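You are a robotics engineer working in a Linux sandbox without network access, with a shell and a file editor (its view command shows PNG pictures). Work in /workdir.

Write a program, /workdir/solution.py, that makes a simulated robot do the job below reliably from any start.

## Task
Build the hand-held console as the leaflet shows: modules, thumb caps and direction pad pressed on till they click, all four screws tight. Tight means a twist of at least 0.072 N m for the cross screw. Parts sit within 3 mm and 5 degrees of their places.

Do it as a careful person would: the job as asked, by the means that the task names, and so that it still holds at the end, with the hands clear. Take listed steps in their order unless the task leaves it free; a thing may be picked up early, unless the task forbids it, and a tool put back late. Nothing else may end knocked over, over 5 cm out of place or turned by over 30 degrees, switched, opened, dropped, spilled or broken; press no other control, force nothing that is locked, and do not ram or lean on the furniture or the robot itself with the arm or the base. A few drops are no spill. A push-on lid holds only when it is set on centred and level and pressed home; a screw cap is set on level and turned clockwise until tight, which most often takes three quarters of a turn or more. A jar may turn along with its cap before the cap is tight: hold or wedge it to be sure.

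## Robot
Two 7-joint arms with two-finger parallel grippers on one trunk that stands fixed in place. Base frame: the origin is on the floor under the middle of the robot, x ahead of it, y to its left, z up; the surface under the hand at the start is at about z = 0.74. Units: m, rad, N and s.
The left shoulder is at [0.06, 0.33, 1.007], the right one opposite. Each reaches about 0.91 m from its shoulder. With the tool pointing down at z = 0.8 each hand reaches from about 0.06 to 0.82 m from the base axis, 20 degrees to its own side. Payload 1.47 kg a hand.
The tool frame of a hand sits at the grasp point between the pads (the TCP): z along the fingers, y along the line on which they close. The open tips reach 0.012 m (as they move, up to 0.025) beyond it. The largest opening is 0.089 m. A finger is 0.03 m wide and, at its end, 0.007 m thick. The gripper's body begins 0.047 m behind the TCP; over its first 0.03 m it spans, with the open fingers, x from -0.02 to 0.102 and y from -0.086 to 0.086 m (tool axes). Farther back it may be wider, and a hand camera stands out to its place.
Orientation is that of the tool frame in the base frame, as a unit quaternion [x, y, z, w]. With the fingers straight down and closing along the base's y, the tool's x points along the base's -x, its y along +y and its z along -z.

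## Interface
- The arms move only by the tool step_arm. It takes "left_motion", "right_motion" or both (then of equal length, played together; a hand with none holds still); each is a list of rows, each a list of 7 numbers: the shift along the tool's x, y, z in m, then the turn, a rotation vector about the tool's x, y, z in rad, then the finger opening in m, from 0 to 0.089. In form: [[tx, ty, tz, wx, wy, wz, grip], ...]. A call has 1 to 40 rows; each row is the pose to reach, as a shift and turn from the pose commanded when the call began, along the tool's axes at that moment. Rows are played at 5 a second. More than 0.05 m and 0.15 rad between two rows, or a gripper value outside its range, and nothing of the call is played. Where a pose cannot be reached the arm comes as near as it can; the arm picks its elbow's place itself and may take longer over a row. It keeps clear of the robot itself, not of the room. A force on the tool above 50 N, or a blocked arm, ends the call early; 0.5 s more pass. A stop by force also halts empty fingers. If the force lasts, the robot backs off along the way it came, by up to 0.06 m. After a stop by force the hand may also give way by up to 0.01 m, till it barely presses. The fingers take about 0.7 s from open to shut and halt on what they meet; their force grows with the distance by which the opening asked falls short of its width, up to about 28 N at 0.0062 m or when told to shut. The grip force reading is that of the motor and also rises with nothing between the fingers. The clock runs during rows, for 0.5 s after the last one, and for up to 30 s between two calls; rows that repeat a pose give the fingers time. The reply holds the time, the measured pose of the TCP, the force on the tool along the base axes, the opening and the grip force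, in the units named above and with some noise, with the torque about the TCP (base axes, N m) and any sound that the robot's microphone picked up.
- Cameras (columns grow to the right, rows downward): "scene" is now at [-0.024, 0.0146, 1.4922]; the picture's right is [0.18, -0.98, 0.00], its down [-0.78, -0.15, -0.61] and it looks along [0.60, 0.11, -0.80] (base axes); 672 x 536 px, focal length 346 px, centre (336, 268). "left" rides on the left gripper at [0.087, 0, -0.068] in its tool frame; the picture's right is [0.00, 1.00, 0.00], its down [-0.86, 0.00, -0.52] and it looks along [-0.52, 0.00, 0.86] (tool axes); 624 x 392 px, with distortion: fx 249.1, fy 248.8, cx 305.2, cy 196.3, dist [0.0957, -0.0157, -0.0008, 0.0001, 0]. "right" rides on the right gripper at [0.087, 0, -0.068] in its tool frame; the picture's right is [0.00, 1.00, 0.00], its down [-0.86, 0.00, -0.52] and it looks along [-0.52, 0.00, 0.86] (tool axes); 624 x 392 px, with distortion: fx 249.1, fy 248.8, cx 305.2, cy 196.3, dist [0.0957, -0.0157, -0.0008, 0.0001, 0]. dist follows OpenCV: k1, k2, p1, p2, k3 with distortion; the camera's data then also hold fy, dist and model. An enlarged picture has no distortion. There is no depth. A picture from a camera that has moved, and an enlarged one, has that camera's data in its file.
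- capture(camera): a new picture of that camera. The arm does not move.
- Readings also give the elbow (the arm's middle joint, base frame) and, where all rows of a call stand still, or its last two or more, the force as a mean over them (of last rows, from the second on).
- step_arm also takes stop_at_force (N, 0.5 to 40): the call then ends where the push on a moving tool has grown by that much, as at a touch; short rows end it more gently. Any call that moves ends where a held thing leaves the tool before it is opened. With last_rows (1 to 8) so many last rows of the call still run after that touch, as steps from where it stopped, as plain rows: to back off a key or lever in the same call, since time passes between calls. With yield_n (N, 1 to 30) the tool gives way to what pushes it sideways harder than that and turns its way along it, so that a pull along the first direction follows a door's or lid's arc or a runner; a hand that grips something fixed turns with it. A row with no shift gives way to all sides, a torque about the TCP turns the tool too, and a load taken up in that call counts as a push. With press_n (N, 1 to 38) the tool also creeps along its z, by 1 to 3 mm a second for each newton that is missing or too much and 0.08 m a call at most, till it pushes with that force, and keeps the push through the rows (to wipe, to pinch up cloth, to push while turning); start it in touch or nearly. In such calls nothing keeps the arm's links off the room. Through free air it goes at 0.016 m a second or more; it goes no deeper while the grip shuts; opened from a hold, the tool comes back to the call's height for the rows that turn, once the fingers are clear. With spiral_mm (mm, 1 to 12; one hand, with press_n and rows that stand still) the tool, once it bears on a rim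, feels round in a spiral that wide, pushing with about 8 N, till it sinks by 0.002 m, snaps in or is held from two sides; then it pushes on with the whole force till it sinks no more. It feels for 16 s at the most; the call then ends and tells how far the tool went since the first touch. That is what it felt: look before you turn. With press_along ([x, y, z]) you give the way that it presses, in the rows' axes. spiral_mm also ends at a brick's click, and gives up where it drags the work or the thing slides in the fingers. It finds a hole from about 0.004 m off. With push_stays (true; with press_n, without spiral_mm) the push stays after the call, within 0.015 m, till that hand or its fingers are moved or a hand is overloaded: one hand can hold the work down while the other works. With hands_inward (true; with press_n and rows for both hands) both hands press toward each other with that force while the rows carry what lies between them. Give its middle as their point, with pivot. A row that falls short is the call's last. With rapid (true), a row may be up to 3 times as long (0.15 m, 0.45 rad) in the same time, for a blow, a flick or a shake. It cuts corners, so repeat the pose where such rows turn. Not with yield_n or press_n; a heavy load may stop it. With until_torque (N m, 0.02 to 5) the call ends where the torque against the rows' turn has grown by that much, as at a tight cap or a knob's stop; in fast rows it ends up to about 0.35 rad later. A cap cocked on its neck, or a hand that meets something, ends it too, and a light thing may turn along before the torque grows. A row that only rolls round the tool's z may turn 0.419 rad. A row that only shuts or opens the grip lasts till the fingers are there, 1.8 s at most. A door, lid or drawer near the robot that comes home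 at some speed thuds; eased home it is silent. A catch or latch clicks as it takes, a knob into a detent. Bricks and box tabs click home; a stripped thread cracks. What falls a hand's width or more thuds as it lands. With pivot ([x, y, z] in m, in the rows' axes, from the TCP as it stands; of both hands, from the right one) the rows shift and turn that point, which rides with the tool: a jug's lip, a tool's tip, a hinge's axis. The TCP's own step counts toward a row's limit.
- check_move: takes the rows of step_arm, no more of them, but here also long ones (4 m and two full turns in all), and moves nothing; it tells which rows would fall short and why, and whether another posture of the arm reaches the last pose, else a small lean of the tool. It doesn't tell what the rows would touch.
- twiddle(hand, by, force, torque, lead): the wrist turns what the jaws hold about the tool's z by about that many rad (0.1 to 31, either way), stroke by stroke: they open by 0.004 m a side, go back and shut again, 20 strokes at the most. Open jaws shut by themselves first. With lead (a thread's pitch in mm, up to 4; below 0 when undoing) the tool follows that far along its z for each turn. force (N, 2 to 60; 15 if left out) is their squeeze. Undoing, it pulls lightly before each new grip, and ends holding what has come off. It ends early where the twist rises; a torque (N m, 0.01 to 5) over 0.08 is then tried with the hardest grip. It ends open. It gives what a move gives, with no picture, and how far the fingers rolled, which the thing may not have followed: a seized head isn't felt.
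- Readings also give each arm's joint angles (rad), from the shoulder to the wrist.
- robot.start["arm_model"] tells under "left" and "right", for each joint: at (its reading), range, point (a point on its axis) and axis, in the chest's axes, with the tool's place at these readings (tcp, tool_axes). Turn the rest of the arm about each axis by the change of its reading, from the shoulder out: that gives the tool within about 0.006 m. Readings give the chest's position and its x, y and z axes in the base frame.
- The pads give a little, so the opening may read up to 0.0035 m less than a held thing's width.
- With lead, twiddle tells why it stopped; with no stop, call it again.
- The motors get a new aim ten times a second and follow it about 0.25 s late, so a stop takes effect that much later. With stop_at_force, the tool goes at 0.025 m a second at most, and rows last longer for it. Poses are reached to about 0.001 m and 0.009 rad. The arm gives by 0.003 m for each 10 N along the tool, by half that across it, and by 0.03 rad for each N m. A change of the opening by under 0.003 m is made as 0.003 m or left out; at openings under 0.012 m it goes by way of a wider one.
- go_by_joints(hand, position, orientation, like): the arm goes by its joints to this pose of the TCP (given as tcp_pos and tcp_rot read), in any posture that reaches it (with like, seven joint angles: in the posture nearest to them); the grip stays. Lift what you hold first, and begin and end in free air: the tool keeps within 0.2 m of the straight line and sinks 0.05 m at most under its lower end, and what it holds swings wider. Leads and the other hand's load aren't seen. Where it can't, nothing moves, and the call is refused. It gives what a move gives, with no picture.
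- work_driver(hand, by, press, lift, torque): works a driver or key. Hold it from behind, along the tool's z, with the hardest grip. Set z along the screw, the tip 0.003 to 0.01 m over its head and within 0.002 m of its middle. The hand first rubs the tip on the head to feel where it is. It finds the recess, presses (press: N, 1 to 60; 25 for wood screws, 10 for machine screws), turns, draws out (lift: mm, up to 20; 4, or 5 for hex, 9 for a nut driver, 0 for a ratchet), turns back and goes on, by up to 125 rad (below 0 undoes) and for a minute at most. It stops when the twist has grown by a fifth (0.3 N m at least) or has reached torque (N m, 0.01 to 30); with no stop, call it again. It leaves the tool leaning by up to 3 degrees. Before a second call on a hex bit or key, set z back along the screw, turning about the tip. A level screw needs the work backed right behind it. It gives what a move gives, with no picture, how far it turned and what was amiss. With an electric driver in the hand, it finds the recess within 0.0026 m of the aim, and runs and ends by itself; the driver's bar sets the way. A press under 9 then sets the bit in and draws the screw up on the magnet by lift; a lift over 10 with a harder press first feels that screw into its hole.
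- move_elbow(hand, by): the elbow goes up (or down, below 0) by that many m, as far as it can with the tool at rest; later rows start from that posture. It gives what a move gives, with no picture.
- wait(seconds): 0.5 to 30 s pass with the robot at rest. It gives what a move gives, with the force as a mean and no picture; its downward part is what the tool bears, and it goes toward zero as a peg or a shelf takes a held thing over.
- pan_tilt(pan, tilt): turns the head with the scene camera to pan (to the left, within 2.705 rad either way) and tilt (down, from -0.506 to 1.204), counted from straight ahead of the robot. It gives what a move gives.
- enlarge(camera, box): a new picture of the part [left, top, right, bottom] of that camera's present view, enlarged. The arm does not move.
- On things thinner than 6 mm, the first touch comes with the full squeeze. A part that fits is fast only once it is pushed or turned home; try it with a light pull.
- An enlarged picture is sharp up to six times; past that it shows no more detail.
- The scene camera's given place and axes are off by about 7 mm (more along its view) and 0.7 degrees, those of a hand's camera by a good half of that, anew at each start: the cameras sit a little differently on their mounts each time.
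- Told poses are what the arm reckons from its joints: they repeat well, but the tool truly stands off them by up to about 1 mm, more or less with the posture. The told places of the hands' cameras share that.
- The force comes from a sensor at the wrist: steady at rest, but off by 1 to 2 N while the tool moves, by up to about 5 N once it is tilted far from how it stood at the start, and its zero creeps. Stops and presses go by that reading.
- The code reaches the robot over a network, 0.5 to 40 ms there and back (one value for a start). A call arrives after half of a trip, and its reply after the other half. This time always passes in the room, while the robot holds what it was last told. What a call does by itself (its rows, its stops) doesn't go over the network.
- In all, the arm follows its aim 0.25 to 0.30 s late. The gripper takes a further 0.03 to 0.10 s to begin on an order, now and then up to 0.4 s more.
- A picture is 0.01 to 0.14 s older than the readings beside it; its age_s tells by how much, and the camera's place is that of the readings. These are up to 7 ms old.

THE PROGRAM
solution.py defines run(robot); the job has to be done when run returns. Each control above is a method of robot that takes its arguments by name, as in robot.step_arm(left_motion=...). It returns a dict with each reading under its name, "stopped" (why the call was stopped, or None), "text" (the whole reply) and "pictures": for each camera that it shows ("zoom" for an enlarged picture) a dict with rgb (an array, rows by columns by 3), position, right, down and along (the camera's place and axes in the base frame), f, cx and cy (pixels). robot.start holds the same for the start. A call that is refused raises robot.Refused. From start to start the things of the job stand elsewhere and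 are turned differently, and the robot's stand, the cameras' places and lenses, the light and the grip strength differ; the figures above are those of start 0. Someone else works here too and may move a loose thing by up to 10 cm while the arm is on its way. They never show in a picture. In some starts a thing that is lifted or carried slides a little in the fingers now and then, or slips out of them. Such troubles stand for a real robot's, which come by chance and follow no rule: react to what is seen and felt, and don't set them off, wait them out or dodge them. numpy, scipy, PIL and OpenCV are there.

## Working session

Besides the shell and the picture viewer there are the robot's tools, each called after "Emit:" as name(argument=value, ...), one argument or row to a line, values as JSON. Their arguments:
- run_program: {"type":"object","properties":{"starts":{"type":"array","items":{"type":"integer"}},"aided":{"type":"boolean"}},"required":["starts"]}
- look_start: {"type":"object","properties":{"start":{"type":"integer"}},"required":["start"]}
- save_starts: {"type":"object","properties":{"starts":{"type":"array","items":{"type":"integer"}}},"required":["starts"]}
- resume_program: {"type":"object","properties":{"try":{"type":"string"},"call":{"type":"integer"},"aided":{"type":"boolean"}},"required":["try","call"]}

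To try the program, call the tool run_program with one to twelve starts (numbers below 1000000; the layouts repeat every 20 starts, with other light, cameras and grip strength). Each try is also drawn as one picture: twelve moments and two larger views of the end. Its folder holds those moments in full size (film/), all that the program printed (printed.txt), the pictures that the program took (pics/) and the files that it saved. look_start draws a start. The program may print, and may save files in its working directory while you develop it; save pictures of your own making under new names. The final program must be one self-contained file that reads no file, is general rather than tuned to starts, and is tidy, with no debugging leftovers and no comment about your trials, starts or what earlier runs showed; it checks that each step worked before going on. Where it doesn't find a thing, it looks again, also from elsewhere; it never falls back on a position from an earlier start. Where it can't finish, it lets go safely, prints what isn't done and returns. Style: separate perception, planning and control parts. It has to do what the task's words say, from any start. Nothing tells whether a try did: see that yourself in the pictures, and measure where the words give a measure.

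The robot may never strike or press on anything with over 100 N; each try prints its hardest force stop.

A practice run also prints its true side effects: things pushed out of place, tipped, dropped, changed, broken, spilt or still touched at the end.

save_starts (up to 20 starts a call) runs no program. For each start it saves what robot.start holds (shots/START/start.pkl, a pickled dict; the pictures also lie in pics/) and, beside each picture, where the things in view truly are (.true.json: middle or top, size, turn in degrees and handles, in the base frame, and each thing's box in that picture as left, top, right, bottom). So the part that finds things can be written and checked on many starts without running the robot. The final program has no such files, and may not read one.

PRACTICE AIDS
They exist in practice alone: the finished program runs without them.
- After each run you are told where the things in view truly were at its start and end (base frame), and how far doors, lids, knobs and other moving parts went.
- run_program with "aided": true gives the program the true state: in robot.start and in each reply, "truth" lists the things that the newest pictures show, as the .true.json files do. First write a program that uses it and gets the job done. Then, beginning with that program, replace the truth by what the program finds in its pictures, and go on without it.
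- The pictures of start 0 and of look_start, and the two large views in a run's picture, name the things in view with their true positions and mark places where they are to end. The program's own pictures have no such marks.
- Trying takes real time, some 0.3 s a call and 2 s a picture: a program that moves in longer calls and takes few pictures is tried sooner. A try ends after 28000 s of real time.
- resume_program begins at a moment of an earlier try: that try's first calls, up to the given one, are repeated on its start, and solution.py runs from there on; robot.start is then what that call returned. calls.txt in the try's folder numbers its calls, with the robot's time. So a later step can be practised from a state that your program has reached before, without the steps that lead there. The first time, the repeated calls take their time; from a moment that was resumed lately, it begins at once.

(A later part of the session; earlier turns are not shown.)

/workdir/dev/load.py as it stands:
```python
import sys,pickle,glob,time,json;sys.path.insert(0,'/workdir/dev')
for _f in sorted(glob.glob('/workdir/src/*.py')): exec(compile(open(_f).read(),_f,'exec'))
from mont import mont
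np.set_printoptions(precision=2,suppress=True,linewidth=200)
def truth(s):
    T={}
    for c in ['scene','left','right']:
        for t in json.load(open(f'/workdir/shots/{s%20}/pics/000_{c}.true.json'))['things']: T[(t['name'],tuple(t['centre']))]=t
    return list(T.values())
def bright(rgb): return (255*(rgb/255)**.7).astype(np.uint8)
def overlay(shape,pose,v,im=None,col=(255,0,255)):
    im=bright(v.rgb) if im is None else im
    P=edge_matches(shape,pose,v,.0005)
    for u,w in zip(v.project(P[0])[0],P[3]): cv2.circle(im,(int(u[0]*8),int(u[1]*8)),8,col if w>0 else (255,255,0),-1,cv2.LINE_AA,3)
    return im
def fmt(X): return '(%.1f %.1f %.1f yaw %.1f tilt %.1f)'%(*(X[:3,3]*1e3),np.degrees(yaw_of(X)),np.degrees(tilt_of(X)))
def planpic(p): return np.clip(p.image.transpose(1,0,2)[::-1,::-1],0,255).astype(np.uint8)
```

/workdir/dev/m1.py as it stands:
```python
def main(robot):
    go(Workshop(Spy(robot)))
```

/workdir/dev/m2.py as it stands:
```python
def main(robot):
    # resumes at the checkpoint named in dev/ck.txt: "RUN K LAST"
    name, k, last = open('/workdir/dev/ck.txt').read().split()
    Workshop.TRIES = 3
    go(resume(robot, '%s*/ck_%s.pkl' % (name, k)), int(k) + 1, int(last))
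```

```bash
cd /workdir; ./ln 043 216 334 | grep -v "go_b\|^ #" | head -40; ./ln 043 285 328 200 | grep "^ #" | tail -24
```

```text
TASK 12 fit the screw
> install screw [169s]
> fetch screw [169s]
> find screw [169s]
> candidates screw [169s]
> inspect screw (744.0 198.4 740.0 yaw 0.0) [169s]
 recognise screw [678, 679] (746.5 197.3 740.1 yaw -50.3) q0.85 s76 rating 0.85 moved 
 best_turn screw [680] (746.9 197.8 740.3 yaw -50.2) q0.85 s38 rating 0.85 moved [-0.06 0.63 0.14 0. 0. 1.9]
> to_seat way inf 
> look_over_bench [177s]
 head [1.26 2.26 -2.25 3.83 -2.43 3.93] 9
> to_relay way 1.51 left w9 slant 0.12 to (448.0 100.0 740.0 yaw 30.0)
> pick screw way 1.51 left w9 slant 0.12 to (448.0 100.0 740.0 yaw 30.0) [192s]
 track screw [697] (747.4 196.4 739.9 yaw -49.6) q0.76 s34 moved [1.42 -0.49 -0.41 0. 0. 11.16]
 settle_fit screw [697, 701] (747.9 196.1 738.5 yaw -49.1) q0.83 s66 moved [0.47 0.16 -1.36 0. 0. 7.17]
 settle_fit screw [701] (747.5 196.5 738.7 yaw -49.1) q0.96 s33 moved [-0.52 0.03 0.24 0. 0. 1.11]
> put_down left (448.0 100.0 740.0 yaw 30.0) [206s]
 held_fit screw [708] (448.4 100.4 806.1 yaw 29.3 tilt 0.2) q0.77 s34 moved [-0.48 0.3 -0.55 -4.67 -1.21 13.97]
> find screw [218s]
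> inspect screw (448.6 99.5 738.8 yaw 29.9 tilt 0.5) [218s]
 recognise screw [717, 718] (446.7 98.7 740.4 yaw 27.8) q1.00 s89 rating 1.00 moved 
 best_turn screw [719] (446.7 98.7 740.7 yaw 27.9) q1.15 s51 rating 1.15 moved [-0.01 0.01 0.25 0. 0. 0.76]
> to_seat way 0.44 left w9 slant 0.00 to (617.5 218.9 786.6 yaw -105.5 tilt 70.7)
> pick screw way 0.44 left w9 slant 0.00 to (617.5 218.9 786.6 yaw -105.5 tilt 70.7) [224s]
 track screw [722] (446.7 98.6 741.1 yaw 26.8) q1.09 s45 moved [0.02 -0.06 0.38 0. 0. -18.07]
 settle_fit screw [722, 726] (446.9 98.8 741.7 yaw 27.0) q0.79 s61 moved [0.25 0.01 0.6 0. 0. 2.03]
 settle_fit screw [726] (446.9 99.0 741.6 yaw 28.0) q0.60 s20 moved [0.05 0.21 -0.09 0. 0. 17.24]
> offer left screw (-106.3 44.5 46.7 yaw -15.0 tilt 71.3) [233s]
 held_fit screw [735] (626.0 244.6 830.3 yaw -103.9 tilt 69.7) q0.86 s31 moved [1.4 -0.2 1.3 -2.42 -20.4 -7.27]
 track front shell [736, 737] (572.3 111.1 754.0 yaw -91.8 tilt 0.1) q0.90 s116 moved [3.25 2.96 1.12 0.06 -1.61 0.34]
 held_fit screw [740] (620.3 215.3 795.2 yaw -106.3 tilt 70.9) q0.74 s27 moved [0.31 -0.04 0.14 -1.42 -14.21 -4.2]
 settle_fit front shell [736, 737, 741, 742] (572.8 111.4 754.2 yaw -91.7 tilt 0.1) q0.92 s211 moved [-0.26 0.45 0.16 2. 0.58 2.21]
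> lower left screw (626.7 238.5 805.2 yaw -109.0 tilt 106.9) [243s]
short by 2.41
short by 2.41
tug [0.1 0.3 -0.2]
> offer left screw (-106.3 44.5 46.7 yaw -15.0 tilt 71.3) [255s]
 held_fit screw [753] (628.6 244.6 829.2 yaw -107.2 tilt 70.4) q0.77 s29 moved [0.43 -0.01 0.24 0.74 -16.26 2.99]
 track front shell [754, 755] (571.3 109.9 754.0 yaw -91.9 tilt 0.1) q0.95 s121 moved [1.52 -1.45 -0.19 -1.21 -0.27 -3.06]
 held_fit screw [758] (618.7 214.6 794.9 yaw -104.8 tilt 70.8) q0.77 s29 moved [0.17 -0.1 0.07 -2.49 -8.68 -8.57]
 #743 t877 step l 2x[-3.4 0.45 -0.12 3.9 7.41 4.77 1.] p [625.9 239.3 811.3] F [0.9 -0.5 -0.1] M [100. 80. -190.] w8.8 g28 
 #744 t878 step l 2x[0 1.] p [625.8 239.3 811.2] F [1. -0.5 0.] M [110. 80. -190.] w8.8 g28 
 #745 t880 step l 18x[-6.72 0.05 2.02 0. 0. 0. 1.] sf1.5 p [625.4 239.1 808.1] F [0.8 0.3 0.] M [80. 100. -130.] w8.8 g28 STOP8
 #746 t881 step l 2x[0 1.] p [625.4 239.1 808.1] F [0.8 0.2 0.1] M [100. 90. -140.] w8.8 g28 
 #747 t882 step l 10x[-3.75 0.03 1.13 0. 0. 0. 1.] sf1.5 p [625.4 239.1 808.1] F [1. -0.1 0.2] M [80. 100. -160.] w8.8 g28 STOP4
 #748 t884 step l 2x[0 1.] p [625.4 239.1 808.1] F [1. 0.1 0.1] M [90. 100. -160.] w8.8 g28 
 #749 t884 step l 1x[2.11 -0.02 -0.63 0. 0. 0. 1.] p [625.3 238.7 809.1] F [0.8 -0.7 -2.7] M [170. 80. -200.] w8.8 g28 
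 #750 t885 step l 2x[0 1.] p [625.7 239.2 810.2] F [1.1 -0.2 -0.2] M [70. 90. -200.] w8.8 g27 
 #751 t886 step l 2x[26.6 -0.21 -7.98 0. 0. 0. 1.] p [625.6 239.1 837.8] F [0.6 -0.6 -0.5] M [50. 80. -150.] w8.8 g28 
 #752 t887 step l 1x[0.45 -0.21 -29.62 1.44 -0.66 3.97 1.] p [633.9 267. 847.1] F [0.6 -0.4 -0.4] M [40. 80. -140.] w8.8 g27 
 #756 t888 step l 2x[1.22 0.22 31.86 -2.06 16.6 -3.24 1.] p [625.5 236.5 839.] F [0.9 -0.2 -0.6] M [20. 100. -180.] w8.8 g28 
 #757 t890 step l 3x[-25.83 1.22 6.68 -4.59 4.62 -4.66 1.] sf5 p [624.6 237.4 812.2] F [0.5 -0.3 -0.2] M [90. 70. -120.] w8.8 g28 
 #761 t891 step l 2x[-3.22 -0.22 0.47 4.2 10.41 9.9 1.] p [624.8 238.3 810.9] F [0.1 0.4 4.] M [20. 140. -230.] w8.8 g28 
 #762 t892 step l 2x[-1.74 -0.26 0.96 -0.46 -9.36 -6.67 1.] p [625.4 237.4 810.9] F [0.3 0.4 7.] M [-40. 130. -180.] w8.8 g28 
 #763 t893 step l 2x[-1.9 0.56 0.31 2.08 -1.72 3.29 1.] p [625.4 237.4 810.9] F [-0.8 0.8 10.8] M [-60. 180. -230.] w8.8 g29 
 #764 t894 step l 2x[0 1.] p [625.6 237.3 810.9] F [-0.4 0.5 10.5] M [-50. 170. -220.] w8.8 g28 
 #765 t896 step l 22x[-8.41 0.13 2.31 0. 0. 0. 1.] sf1.5 p [624.8 237.2 811.1] F [0.8 -0.4 0.] M [50. 90. -160.] w8.8 g28 STOP4
 #766 t896 step l 2x[0 1.] p [624.3 237.2 811.2] F [0.9 -0.6 2.8] M [-10. 120. -200.] w8.8 g28 
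 #767 t897 step l 1x[2.12 -0.03 -0.6 0. 0. 0. 1.] p [624. 237.4 812.8] F [1. -0.3 -0.2] M [80. 90. -200.] w8.8 g28 
 #768 t898 step l 2x[0 1.] p [624. 237.4 812.7] F [1.4 -0.3 -0.4] M [60. 110. -240.] w8.8 g28 
 #769 t899 step l 1x[-1.42 -0.33 0.51 -1.9 2.01 0.56 1.] p [624. 237.1 811.8] F [0.9 -0.5 -0.4] M [60. 90. -180.] w8.8 g28 
 #770 t900 step l 2x[0 16.] p [624. 237.1 811.8] F [0.7 -0.5 -0.2] M [80. 70. -170.] w15.6 g0 
 #771 t902 step l 5x[0. 0. -12. 0. 0. 0. 16.] p [627.9 248.4 814.8] F [0.9 -0.6 -0.3] M [80. 90. -190.] w15.6 g0 
 #772 t903 step l 2x[23. -0.31 -6.58 0. 0. 0. 16.] p [627.2 248.3 838.5] F [1. -0.7 0.1] M [130. 80. -200.] w15.6 g0 
```

```bash
cd /workdir; ./ln 043 329 370 200 | grep -v "go_b"; grep -B2 "^tug" runs/042_start0/log.txt | grep "1x" | grep -o "F \[[^]]*\]" | tr '\n' ' '; python3 dev/fv.py 043 775 776 778 779
```

```text
 #773 t904 step l 1x[14.41 -0.21 -4.14 0. 0. 0. 89.] p [627.7 248.3 853.3] F [0.6 -0.4 -0.4] M [60. 80. -150.] w88.9 g0 
 #776 t905 step l 1x[-19. 0.1 -14.33 -0.37 -5.62 -1.83 89.] p [633.6 265.4 839.2] F [0.8 -0.4 -0.2] M [60. 80. -150.] w88.9 g0 
 track front shell [774, 775, 777, 778] (570.0 108.8 752.9 yaw -92.2 tilt 1.2) q0.63 s170 moved [1.09 -1.23 -1.17 -19.85 -8. -6.8]
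 seated_fit screw [774, 775, 777, 778] (620.6 217.8 785.3 yaw -107.3 tilt 3.9) q0.10 s17 moved [0.03 0.04 -0.03 -44.82 42.41 0.24]
seated screw [0.03 0.04 -0.03 -44.82 42.41 0.24] 0.1
setback: the screw does not sit in its place
> take_stock [274s]
> clear_hands [274s]
 #779 t907 step l 2x[0 89.] p [633.2 266.9 839.2] F [0.7 -1.3 -0.1] M [130. 70. -190.] w88.9 g0 
 #780 t908 step l 4x[0. 0. -12. 0. 0. 0. 89.] p [636.7 277.8 841.9] F [0.4 -0.5 -0.3] M [70. 70. -120.] w88.9 g0 
> look_over_bench [275s]
 #783 t914 pan_ r [-1.18 -0.33 -0.01 2.28 0. 1.2 0.01] {'pan': 0.1, 'tilt': 0.88} p [201.6 -679. 1001.5] F [0.1 -0.3 -0.1] M [30. 30. -10.] w88.9 g0 
 head [1.26 2.26 -2.25 3.83 -2.43 3.93] 9
> find_console [282s]
 track front shell [795, 796] (571.9 110.3 754.0 yaw -91.8 tilt 0.1) q0.89 s696 moved [1. -0.53 1.08 -1.35 -0.38 7.72]
> install screw [285s]
> fetch screw [285s]
> find screw [285s]
> inspect screw (620.5 217.9 785.3 yaw -107.2 tilt 1.2) [285s]
 #797 t922 step l 4x[-10.88 -105.08 37.26 71.18 2.42 -193.34 89.] p [565. 229.5 880.3] F [1.2 -1.3 -0.5] M [170. 160. 80.] w88.9 g0 
 recognise screw [798, 799] (622.1 220.1 740.0 yaw -172.5) q0.71 s3 rating 0.55 moved 
 best_turn screw [800] (622.3 220.1 739.9 yaw -172.7) q1.07 s2 rating 0.84 moved [-0.28 0.06 -0.13 0. 0. -3.]
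> to_seat way 46.09 left w9 slant 0.00 to (619.7 215.2 786.6 yaw -106.5 tilt 71.3)
> look_over_bench [288s]
 #803 t928 pan_ r [-1.18 -0.33 -0.01 2.28 0. 1.2 0.01] {'pan': 0.1, 'tilt': 0.88} p [201.6 -678.9 1001.6] F [0.1 -0.4 0.4] M [30. 20. -10.] w88.9 g0 
 head [1.26 2.26 -2.25 3.83 -2.43 3.93] 9
> to_relay way 18.56 left w9 slant 0.30 to (448.0 100.0 740.0 yaw -30.0)
> pick screw way 18.56 left w9 slant 0.30 to (448.0 100.0 740.0 yaw -30.0) [301s]
 #815 t942 step l 2x[0 22.4] p [589. 250.2 822.4] F [1.2 -0.4 -0.2] M [60. 180. 20.] w22.9 g0 
 track screw [816] (621.8 220.4 740.1 yaw -175.7) q1.43 s3 moved [0.48 -0.34 0.2 0. 0. -52.44]
 #817 t943 step l 1x[-3.15 -0.03 -10.25 0. 0. 0. 22.4] p [588.3 249.7 833.4] F [1.1 -0.2 -0.6] M [40. 180. 20.] w22.9 g0 
 #818 t944 step l 2x[40.03 -0.35 -11.99 12.28 -1.49 47.86 22.4] p [620.4 222.3 833.2] F [0.9 -0.3 -0.1] M [40. 120. 10.] w22.9 g0 
 #819 t946 step l 5x[13.06 0.27 43.1 5.12 3.08 2.74 22.4] sf5 p [620. 222.6 811.7] F [1.5 -0.6 1.] M [90. 200. 10.] w22.4 g0 STOP4
setback: the hand met something on its way down
F [ 0.6 -0.5 -3.2] F [ 0.7 -0.7 -3.3] F [ 1.  -0.7 -0.4] F [ 0.8 -0.4  0.1] F [ 0.7  0.2 -1. ] F [ 1.3 -1.  -2.8] F [ 1.5 -0.9 -0.7] F [ 1.2 -0.7 -0.7] F [ 0.8 -1.  -3.2] Traceback (most recent call last):
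  File "/workdir/dev/fv.py", line 24, in <module>
    E=last_with(F,n);v=[v for v in views(E[-1]) if v.n==n][0];im=None
                                         ~^^^^
IndexError: list index out of range
```

View /workdir/pics/m.png

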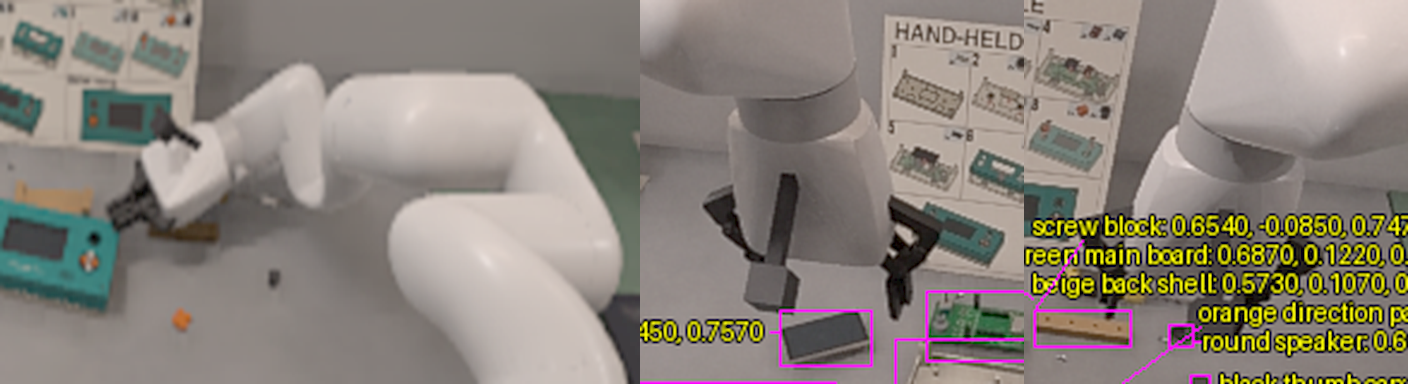

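```bash
cd /workdir; python3 dev/fv.py 043 774 775 777 778
```

```text
(no output)
```

View /workdir/pics/m.png

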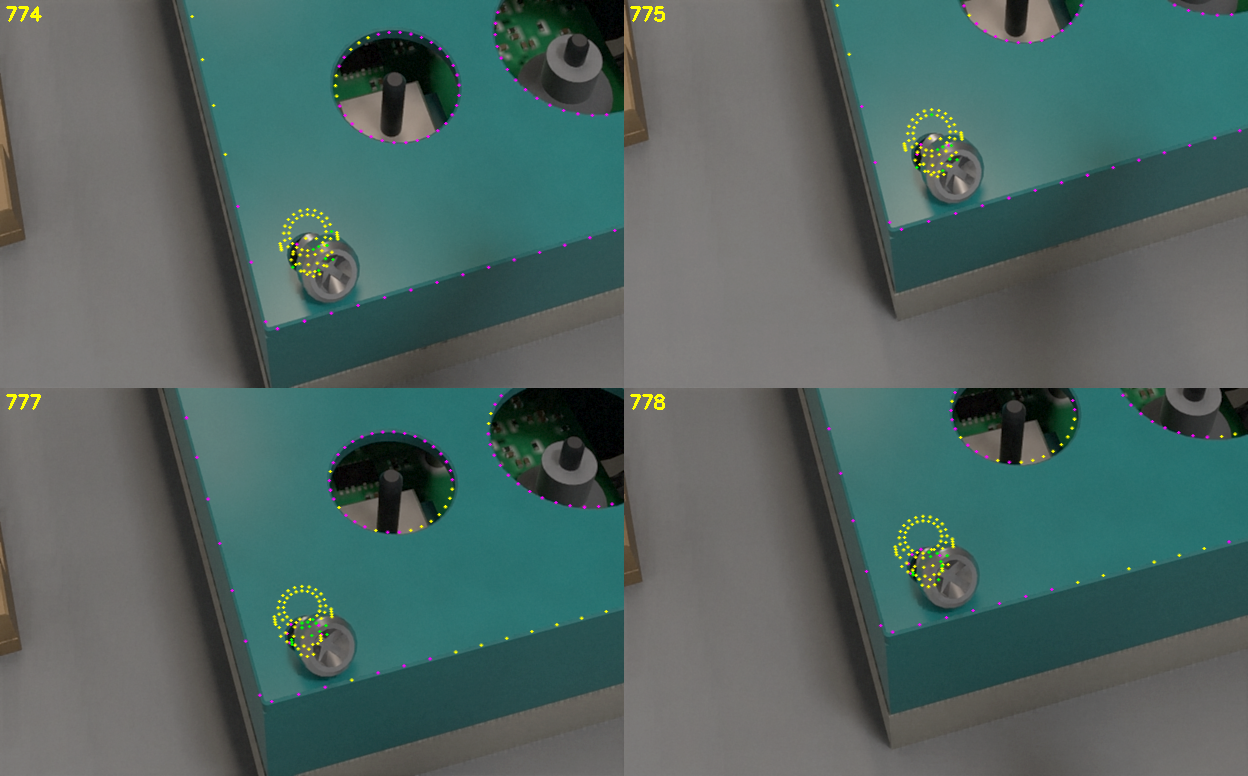

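```bash
cd /workdir; wc -l src/*.py dev/harness.py dev/m1.py dev/m2.py; cat src/f_control.py
```

```text
    99 src/a_geometry.py
   273 src/b_models.py
   252 src/c_vision.py
   320 src/d_survey.py
   469 src/e_planning.py
   291 src/f_control.py
   629 src/g_job.py
   125 dev/harness.py
     2 dev/m1.py
     5 dev/m2.py
  2465 total


# ======================================================================== control

DRIVING_TORQUE, PROOF_TORQUE = 0.12, 0.11


class Setback(Exception):
    """Something did not go as planned; the step may be tried again."""


class Slip(Setback):
    """A part has left the fingers at about this pose."""

    def __init__(self, shape, pose):
        super().__init__(f"the {shape.name} slipped out of the fingers")
        self.shape, self.pose = shape, pose


class Undone(Exception):
    """A part that had been fitted is no longer in its seat."""

    def __init__(self, step):
        super().__init__(f"the {step.shape.name} is no longer in its place")
        self.step = step


class Camera:
    """Takes enlarged pictures of the place that matters."""

    def __init__(self, robot, name, picture):
        self.robot, self.name = robot, name
        self.focal = float(picture["f"])
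        self.centre = np.array([picture["cx"], picture["cy"]])
        self.size = np.array(picture["rgb"].shape[1::-1], float)

    def boxes(self, pose, points, pixel, most):
        """At most so many boxes that cover the points, as near to the wanted pixel size as that allows."""
        local = apply(inverse(pose), points)
        local = local[local[:, 2] > 0.03]
        if not len(local):
            return []
        spots = local[:, :2] / local[:, 2:] * self.focal + self.centre
        low, high = (np.clip(corner, 0, self.size) for corner in (spots.min(axis=0), spots.max(axis=0)))
        zoom = np.clip(np.median(local[:, 2]) / (self.focal * pixel), 1, 6)
        while True:
            side = self.size / zoom
            counts = np.maximum(np.ceil((high - low - 0.05 * side) / (0.95 * side)), 1).astype(int)
            if counts.prod() <= most or zoom == 1:
                break
            zoom = max(1, zoom * 0.95)
        starts = [np.clip(np.linspace(a, b - s, n) if n > 1 else [(a + b - s) / 2], 0, limit - s)
                  for a, b, s, n, limit in zip(low, high, side, counts, self.size)]
        return [[float(v) for v in (x, y, x + side[0], y + side[1])] for y in starts[1] for x in starts[0]]

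    def pictures(self, pose, points, pixel, most):
        return [self.robot.enlarge(camera=self.name, box=box)["pictures"]["zoom"]
                for box in self.boxes(pose, points, pixel, most)]


class Hand:
    """One arm with its gripper and camera. Its pose is reckoned in the same frame as its pictures."""

    def __init__(self, robot, side, room):
        start = robot.start
        self.robot, self.side, self.room = robot, side, room
        self.arm = Kinematics(start["arm_model"][side], frame(np.array(start["chest axes"]).T, start["chest position"]))
        self.camera = Camera(robot, side, start["pictures"][side])
        self.mount, self.calibrated = np.eye(4), False
        self.bias = np.eye(4)
        self.bench = BENCH
        self.parked = False
        self.load = None
        self.snaps = 0
        self.note(start)
        self.opening = self.width

    def note(self, reply):
        def reading(name):
            return reply[f"{self.side}_{name}"]
        self.reading = frame(Rotation.from_quat(reading("tcp_rot")).as_matrix(), reading("tcp_pos"))
        self.joints = np.array(reading("joint angles"))
        self.force, self.moment = np.array(reading("force")), np.array(reading("moment"))
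        self.width = float(reading("grip_width"))
        self.stopped, self.text = reply.get("stopped"), reply.get("text", "")
        self.snaps += any("snap" in line for line in self.text.splitlines() if line.startswith("heard"))

    @property
    def pose(self):
        return frame(self.bias[:3, :3] @ self.reading[:3, :3], self.reading[:3, 3] + self.bias[:3, 3])

    def photograph(self, points, pixel=0.15 * MM, most=1):
        pictures = self.camera.pictures(self.pose @ CAMERA @ self.mount, points, pixel, most)
        views = [View(picture, self.mount) for picture in pictures]
        if not views:
            raise Setback("the place is out of the camera's sight")
        tool = views[0].told @ inverse(CAMERA)
        self.bias = frame(tool[:3, :3] @ self.reading[:3, :3].T, tool[:3, 3] - self.reading[:3, 3])
        for view in views:
            view.covers = [(gripper_solids(self.width), tool)]
        return views

    def outline(self):
        """Points on the gripper and on what it holds, in the tool frame."""
        points = np.r_[BODY, finger_points(max(self.opening, self.width))]
        return points if self.load is None else np.r_[points, apply(self.load.hold, corners_of(self.load.shape))]

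    def check_load(self):
        if self.load is not None and (self.width < self.load.width - 3.5 * MM or "left the" in (self.stopped or "")):
            load, self.load = self.load, None
            raise Slip(load.shape, self.pose @ load.hold)

    def play(self, steps, openings=None, **options):
        """Plays rows, each a shift and turn from the present pose."""
        openings = openings or [self.opening] * len(steps)
        rows = [[*map(float, step), float(opening)] for step, opening in zip(steps, openings)]
        self.parked = False
        self.note(self.robot.step_arm(**{f"{self.side}_motion": rows}, **options))
        self.check_load()

    def rest(self):
        """Stands still for a moment, which gives a steady force reading."""
        self.play([np.zeros(6)] * 2)
        return self.force

    def glide(self, target, pace=0.02, **options):
        """Goes straight to the target, by at most `pace` in a row. Tells whether it came there unstopped."""
        while True:
            way = untwist(inverse(self.pose) @ target)
            count = int(max(1, np.ceil(np.linalg.norm(way[:3]) / pace), np.ceil(np.linalg.norm(way[3:]) / 0.12)))
            self.play([way * (k + 1) / count for k in range(min(count, 40))], **options)
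            if self.stopped or count <= 40:
                return not self.stopped

    def settle(self, target, points=((0, 0, 0.025),), tolerance=0.35 * MM):
        """Corrects the pose until the given points of the tool are over their places.

        The arm does not answer to very small changes, so each correction is made as a little hop.
        """
        for _ in range(3):
            miss = apply(target, points) - apply(self.pose, points)
            if np.linalg.norm(miss[:, :2], axis=1).max() < tolerance and np.abs(miss[:, 2]).max() < 2 * tolerance:
                break
            over = shift(z=2.6 * MM) @ target
            if np.linalg.norm(untwist(inverse(self.pose) @ over)[3:]) > 0.1:
                self.glide(over)
            self.play([untwist(inverse(self.pose) @ pose) for pose in (over, target)])
            if self.stopped:
                raise Setback("the hand met something")

    def set_fingers(self, opening):
        self.opening = float(np.clip(opening, 0, WIDE_OPEN))
        self.play([np.zeros(6)] * 2)

    def close_on(self, width):
        """Closes by small steps, so that a light part is not flicked away, and then squeezes."""
        steps = np.arange(self.opening - 3.1 * MM, max(width, 12 * MM), -3.1 * MM)
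        self.opening = max(0.0, width - 8 * MM)
        self.play([np.zeros(6)] * (len(steps) + 2), [*steps, self.opening, self.opening])

    def raised(self, pose):
        """The pose, lifted until the fingers and their load pass over everything on the bench."""
        return shift(z=max(0.0, ABOVE_ALL - apply(pose, self.outline())[:, 2].min())) @ pose

    def rise(self):
        above = self.raised(self.pose)
        if above[2, 3] - self.pose[2, 3] > 0.004:
            self.glide(above, 0.015)

    def course(self, goal):
        """Postures that lead to the goal clear of the leaflet and of the things on the bench."""
        points, courses = self.outline(), []
        for back, up in ((0, 0), (0, 0.03), (0.05, 0), (0, 0.07), (0.1, 0), (0.06, 0.07), (0.16, 0.03), (0.12, 0.12)):
            stations = [shift(-back * (pose[0, 3] > 0.5), 0, up) @ pose
                        for pose in (self.pose, goal) if up or (back and pose[0, 3] > 0.5)]
            postures = [self.joints]
            for station in stations + [goal]:
                joints = self.arm.solve(station)
                postures += [] if joints is None else self.arm.route(postures[-1], joints)
            if joints is None:
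                raise Setback("the arm does not reach there")
            swept = [apply(self.arm.forward(a + (b - a) * s)[0], points)
                     for a, b in zip(postures, postures[1:]) for s in np.linspace(0, 1, 9)]
            gaps, heights = [self.room.gap(at) for at in swept], [at[:, 2].min() for at in swept]
            lack = max(min(0.02, gaps[0] - 0.002, gaps[-1] - 0.002) - min(gaps),
                       min(ABOVE_ALL, heights[0], heights[-1]) - 0.009 - min(heights))
            courses.append((lack, postures[1:]))
            if lack < 0:
                break
        return min(courses, key=lambda entry: entry[0])[1]

    def swing(self, goal):
        """Goes by the joints to a pose in free air."""
        postures = self.course(goal)
        self.parked = False
        for joints in postures:
            pose = goal if joints is postures[-1] else self.arm.forward(joints)[0]
            quaternion = Rotation.from_matrix(self.bias[:3, :3].T @ pose[:3, :3]).as_quat()
            try:
                self.note(self.robot.go_by_joints(hand=self.side, position=(pose[:3, 3] - self.bias[:3, 3]).tolist(),
                                                  orientation=quaternion.tolist(), like=joints.tolist()))
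            except self.robot.Refused:
                self.glide(pose, 0.03, stop_at_force=10)
                if np.linalg.norm(self.pose[:3, 3] - pose[:3, 3]) > 0.005:
                    self.arm.barred.append(goal)
                    raise Setback("the arm finds no way there") from None
            self.check_load()
            if self.stopped:
                raise Setback(f"the arm was stopped ({self.stopped})")

    def travel(self, target):
        """Rises, crosses over to the target and comes down to it."""
        self.rise()
        above = self.raised(target)
        way = untwist(inverse(self.pose) @ above)
        if np.linalg.norm(way[:3]) < 0.13 and np.linalg.norm(way[3:]) < 0.4:
            self.glide(above, 0.03)
        else:
            self.swing(above)
        if above[2, 3] - target[2, 3] > 1 * MM and not self.glide(target, 0.01, stop_at_force=5):
            raise Setback("the hand met something on its way down")

    def park(self):
        """Takes the arm out of the other's way and out of the head camera's sight."""
        if not self.parked:
            side = np.sign(self.arm.shoulder[1])
            place = (0.2, side * 0.68, 1.0) if self.load is None else (0.45, side * 0.6, 0.98)
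            self.travel(flat(*place, side * 1.2) @ DOWN)
            self.parked = True

    def feel_down(self, distance, force=3.0, pace=0.6 * MM):
        """Goes down slowly until it touches. Tells whether it did."""
        return not self.glide(shift(z=-distance) @ self.pose, pace, stop_at_force=force)

    def tug(self, free):
        """Pulls lightly at what it holds, given the force that this gave in free air. Tells whether it is fast."""
        start = self.pose
        self.glide(shift(z=2.2 * MM) @ start)
        fast = self.rest()[2] < free[2] - 1.3
        print("tug", self.force - free)
        if fast:
            self.glide(start)
        return fast

    def press(self, forces):
        """Pushes along the tool, harder each time until something snaps, and eases off. Tells whether it snapped."""
        snaps = self.snaps
        for force in forces:
            self.play([np.zeros(6)] * 7, press_n=force, yield_n=1)
            if self.snaps > snaps:
                break
        for lighter in (25, 15, 8, 3, 1):
            if lighter < force:
                self.play([np.zeros(6)] * 5, press_n=lighter, yield_n=1)
        return self.snaps > snaps

    def work_driver(self):
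        """Drives the screw under the screwdriver's tip. Tells whether it ended on a rising twist."""
        for _ in range(3):
            self.note(self.robot.work_driver(hand=self.side, by=60, press=10, lift=4, torque=DRIVING_TORQUE))
            self.check_load()
            if self.stopped:
                break
        return "twist" in (self.stopped or "")

    def bears_twist(self, tip):
        """Turns the pressed screwdriver on by little steps. Tells whether the screw holds against the proof torque."""
        self.play([np.zeros(6)] * 8, press_n=10)
        idle, turned = self.moment[2], 0.0
        while self.moment[2] - idle < PROOF_TORQUE and turned < 0.4:
            self.play([np.r_[0, 0, 0, 0, 0, 0.018]] * 4, press_n=10, pivot=tip.tolist())
            turned += 0.018
        held = self.moment[2] - idle >= PROOF_TORQUE
        self.play([np.r_[0, 0, -2.5 * MM, 0, 0, -0.02]] * 2, pivot=tip.tolist())
        return held

    def withdraw(self):
        """Draws straight back from what the fingers have let go of, and rises."""
        self.glide(self.pose @ shift(z=-0.012), 3 * MM)
        self.rise()

    def let_go(self, opening):
        self.load = None
        self.set_fingers(opening)


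class Load:
    """A part between the fingers: its pose in the tool frame, the opening that it gives, and how it was taken."""

    def __init__(self, shape, hold, width, grip=None, source=None):
        self.shape, self.hold, self.width, self.grip, self.source = shape, hold, width, grip, source
```

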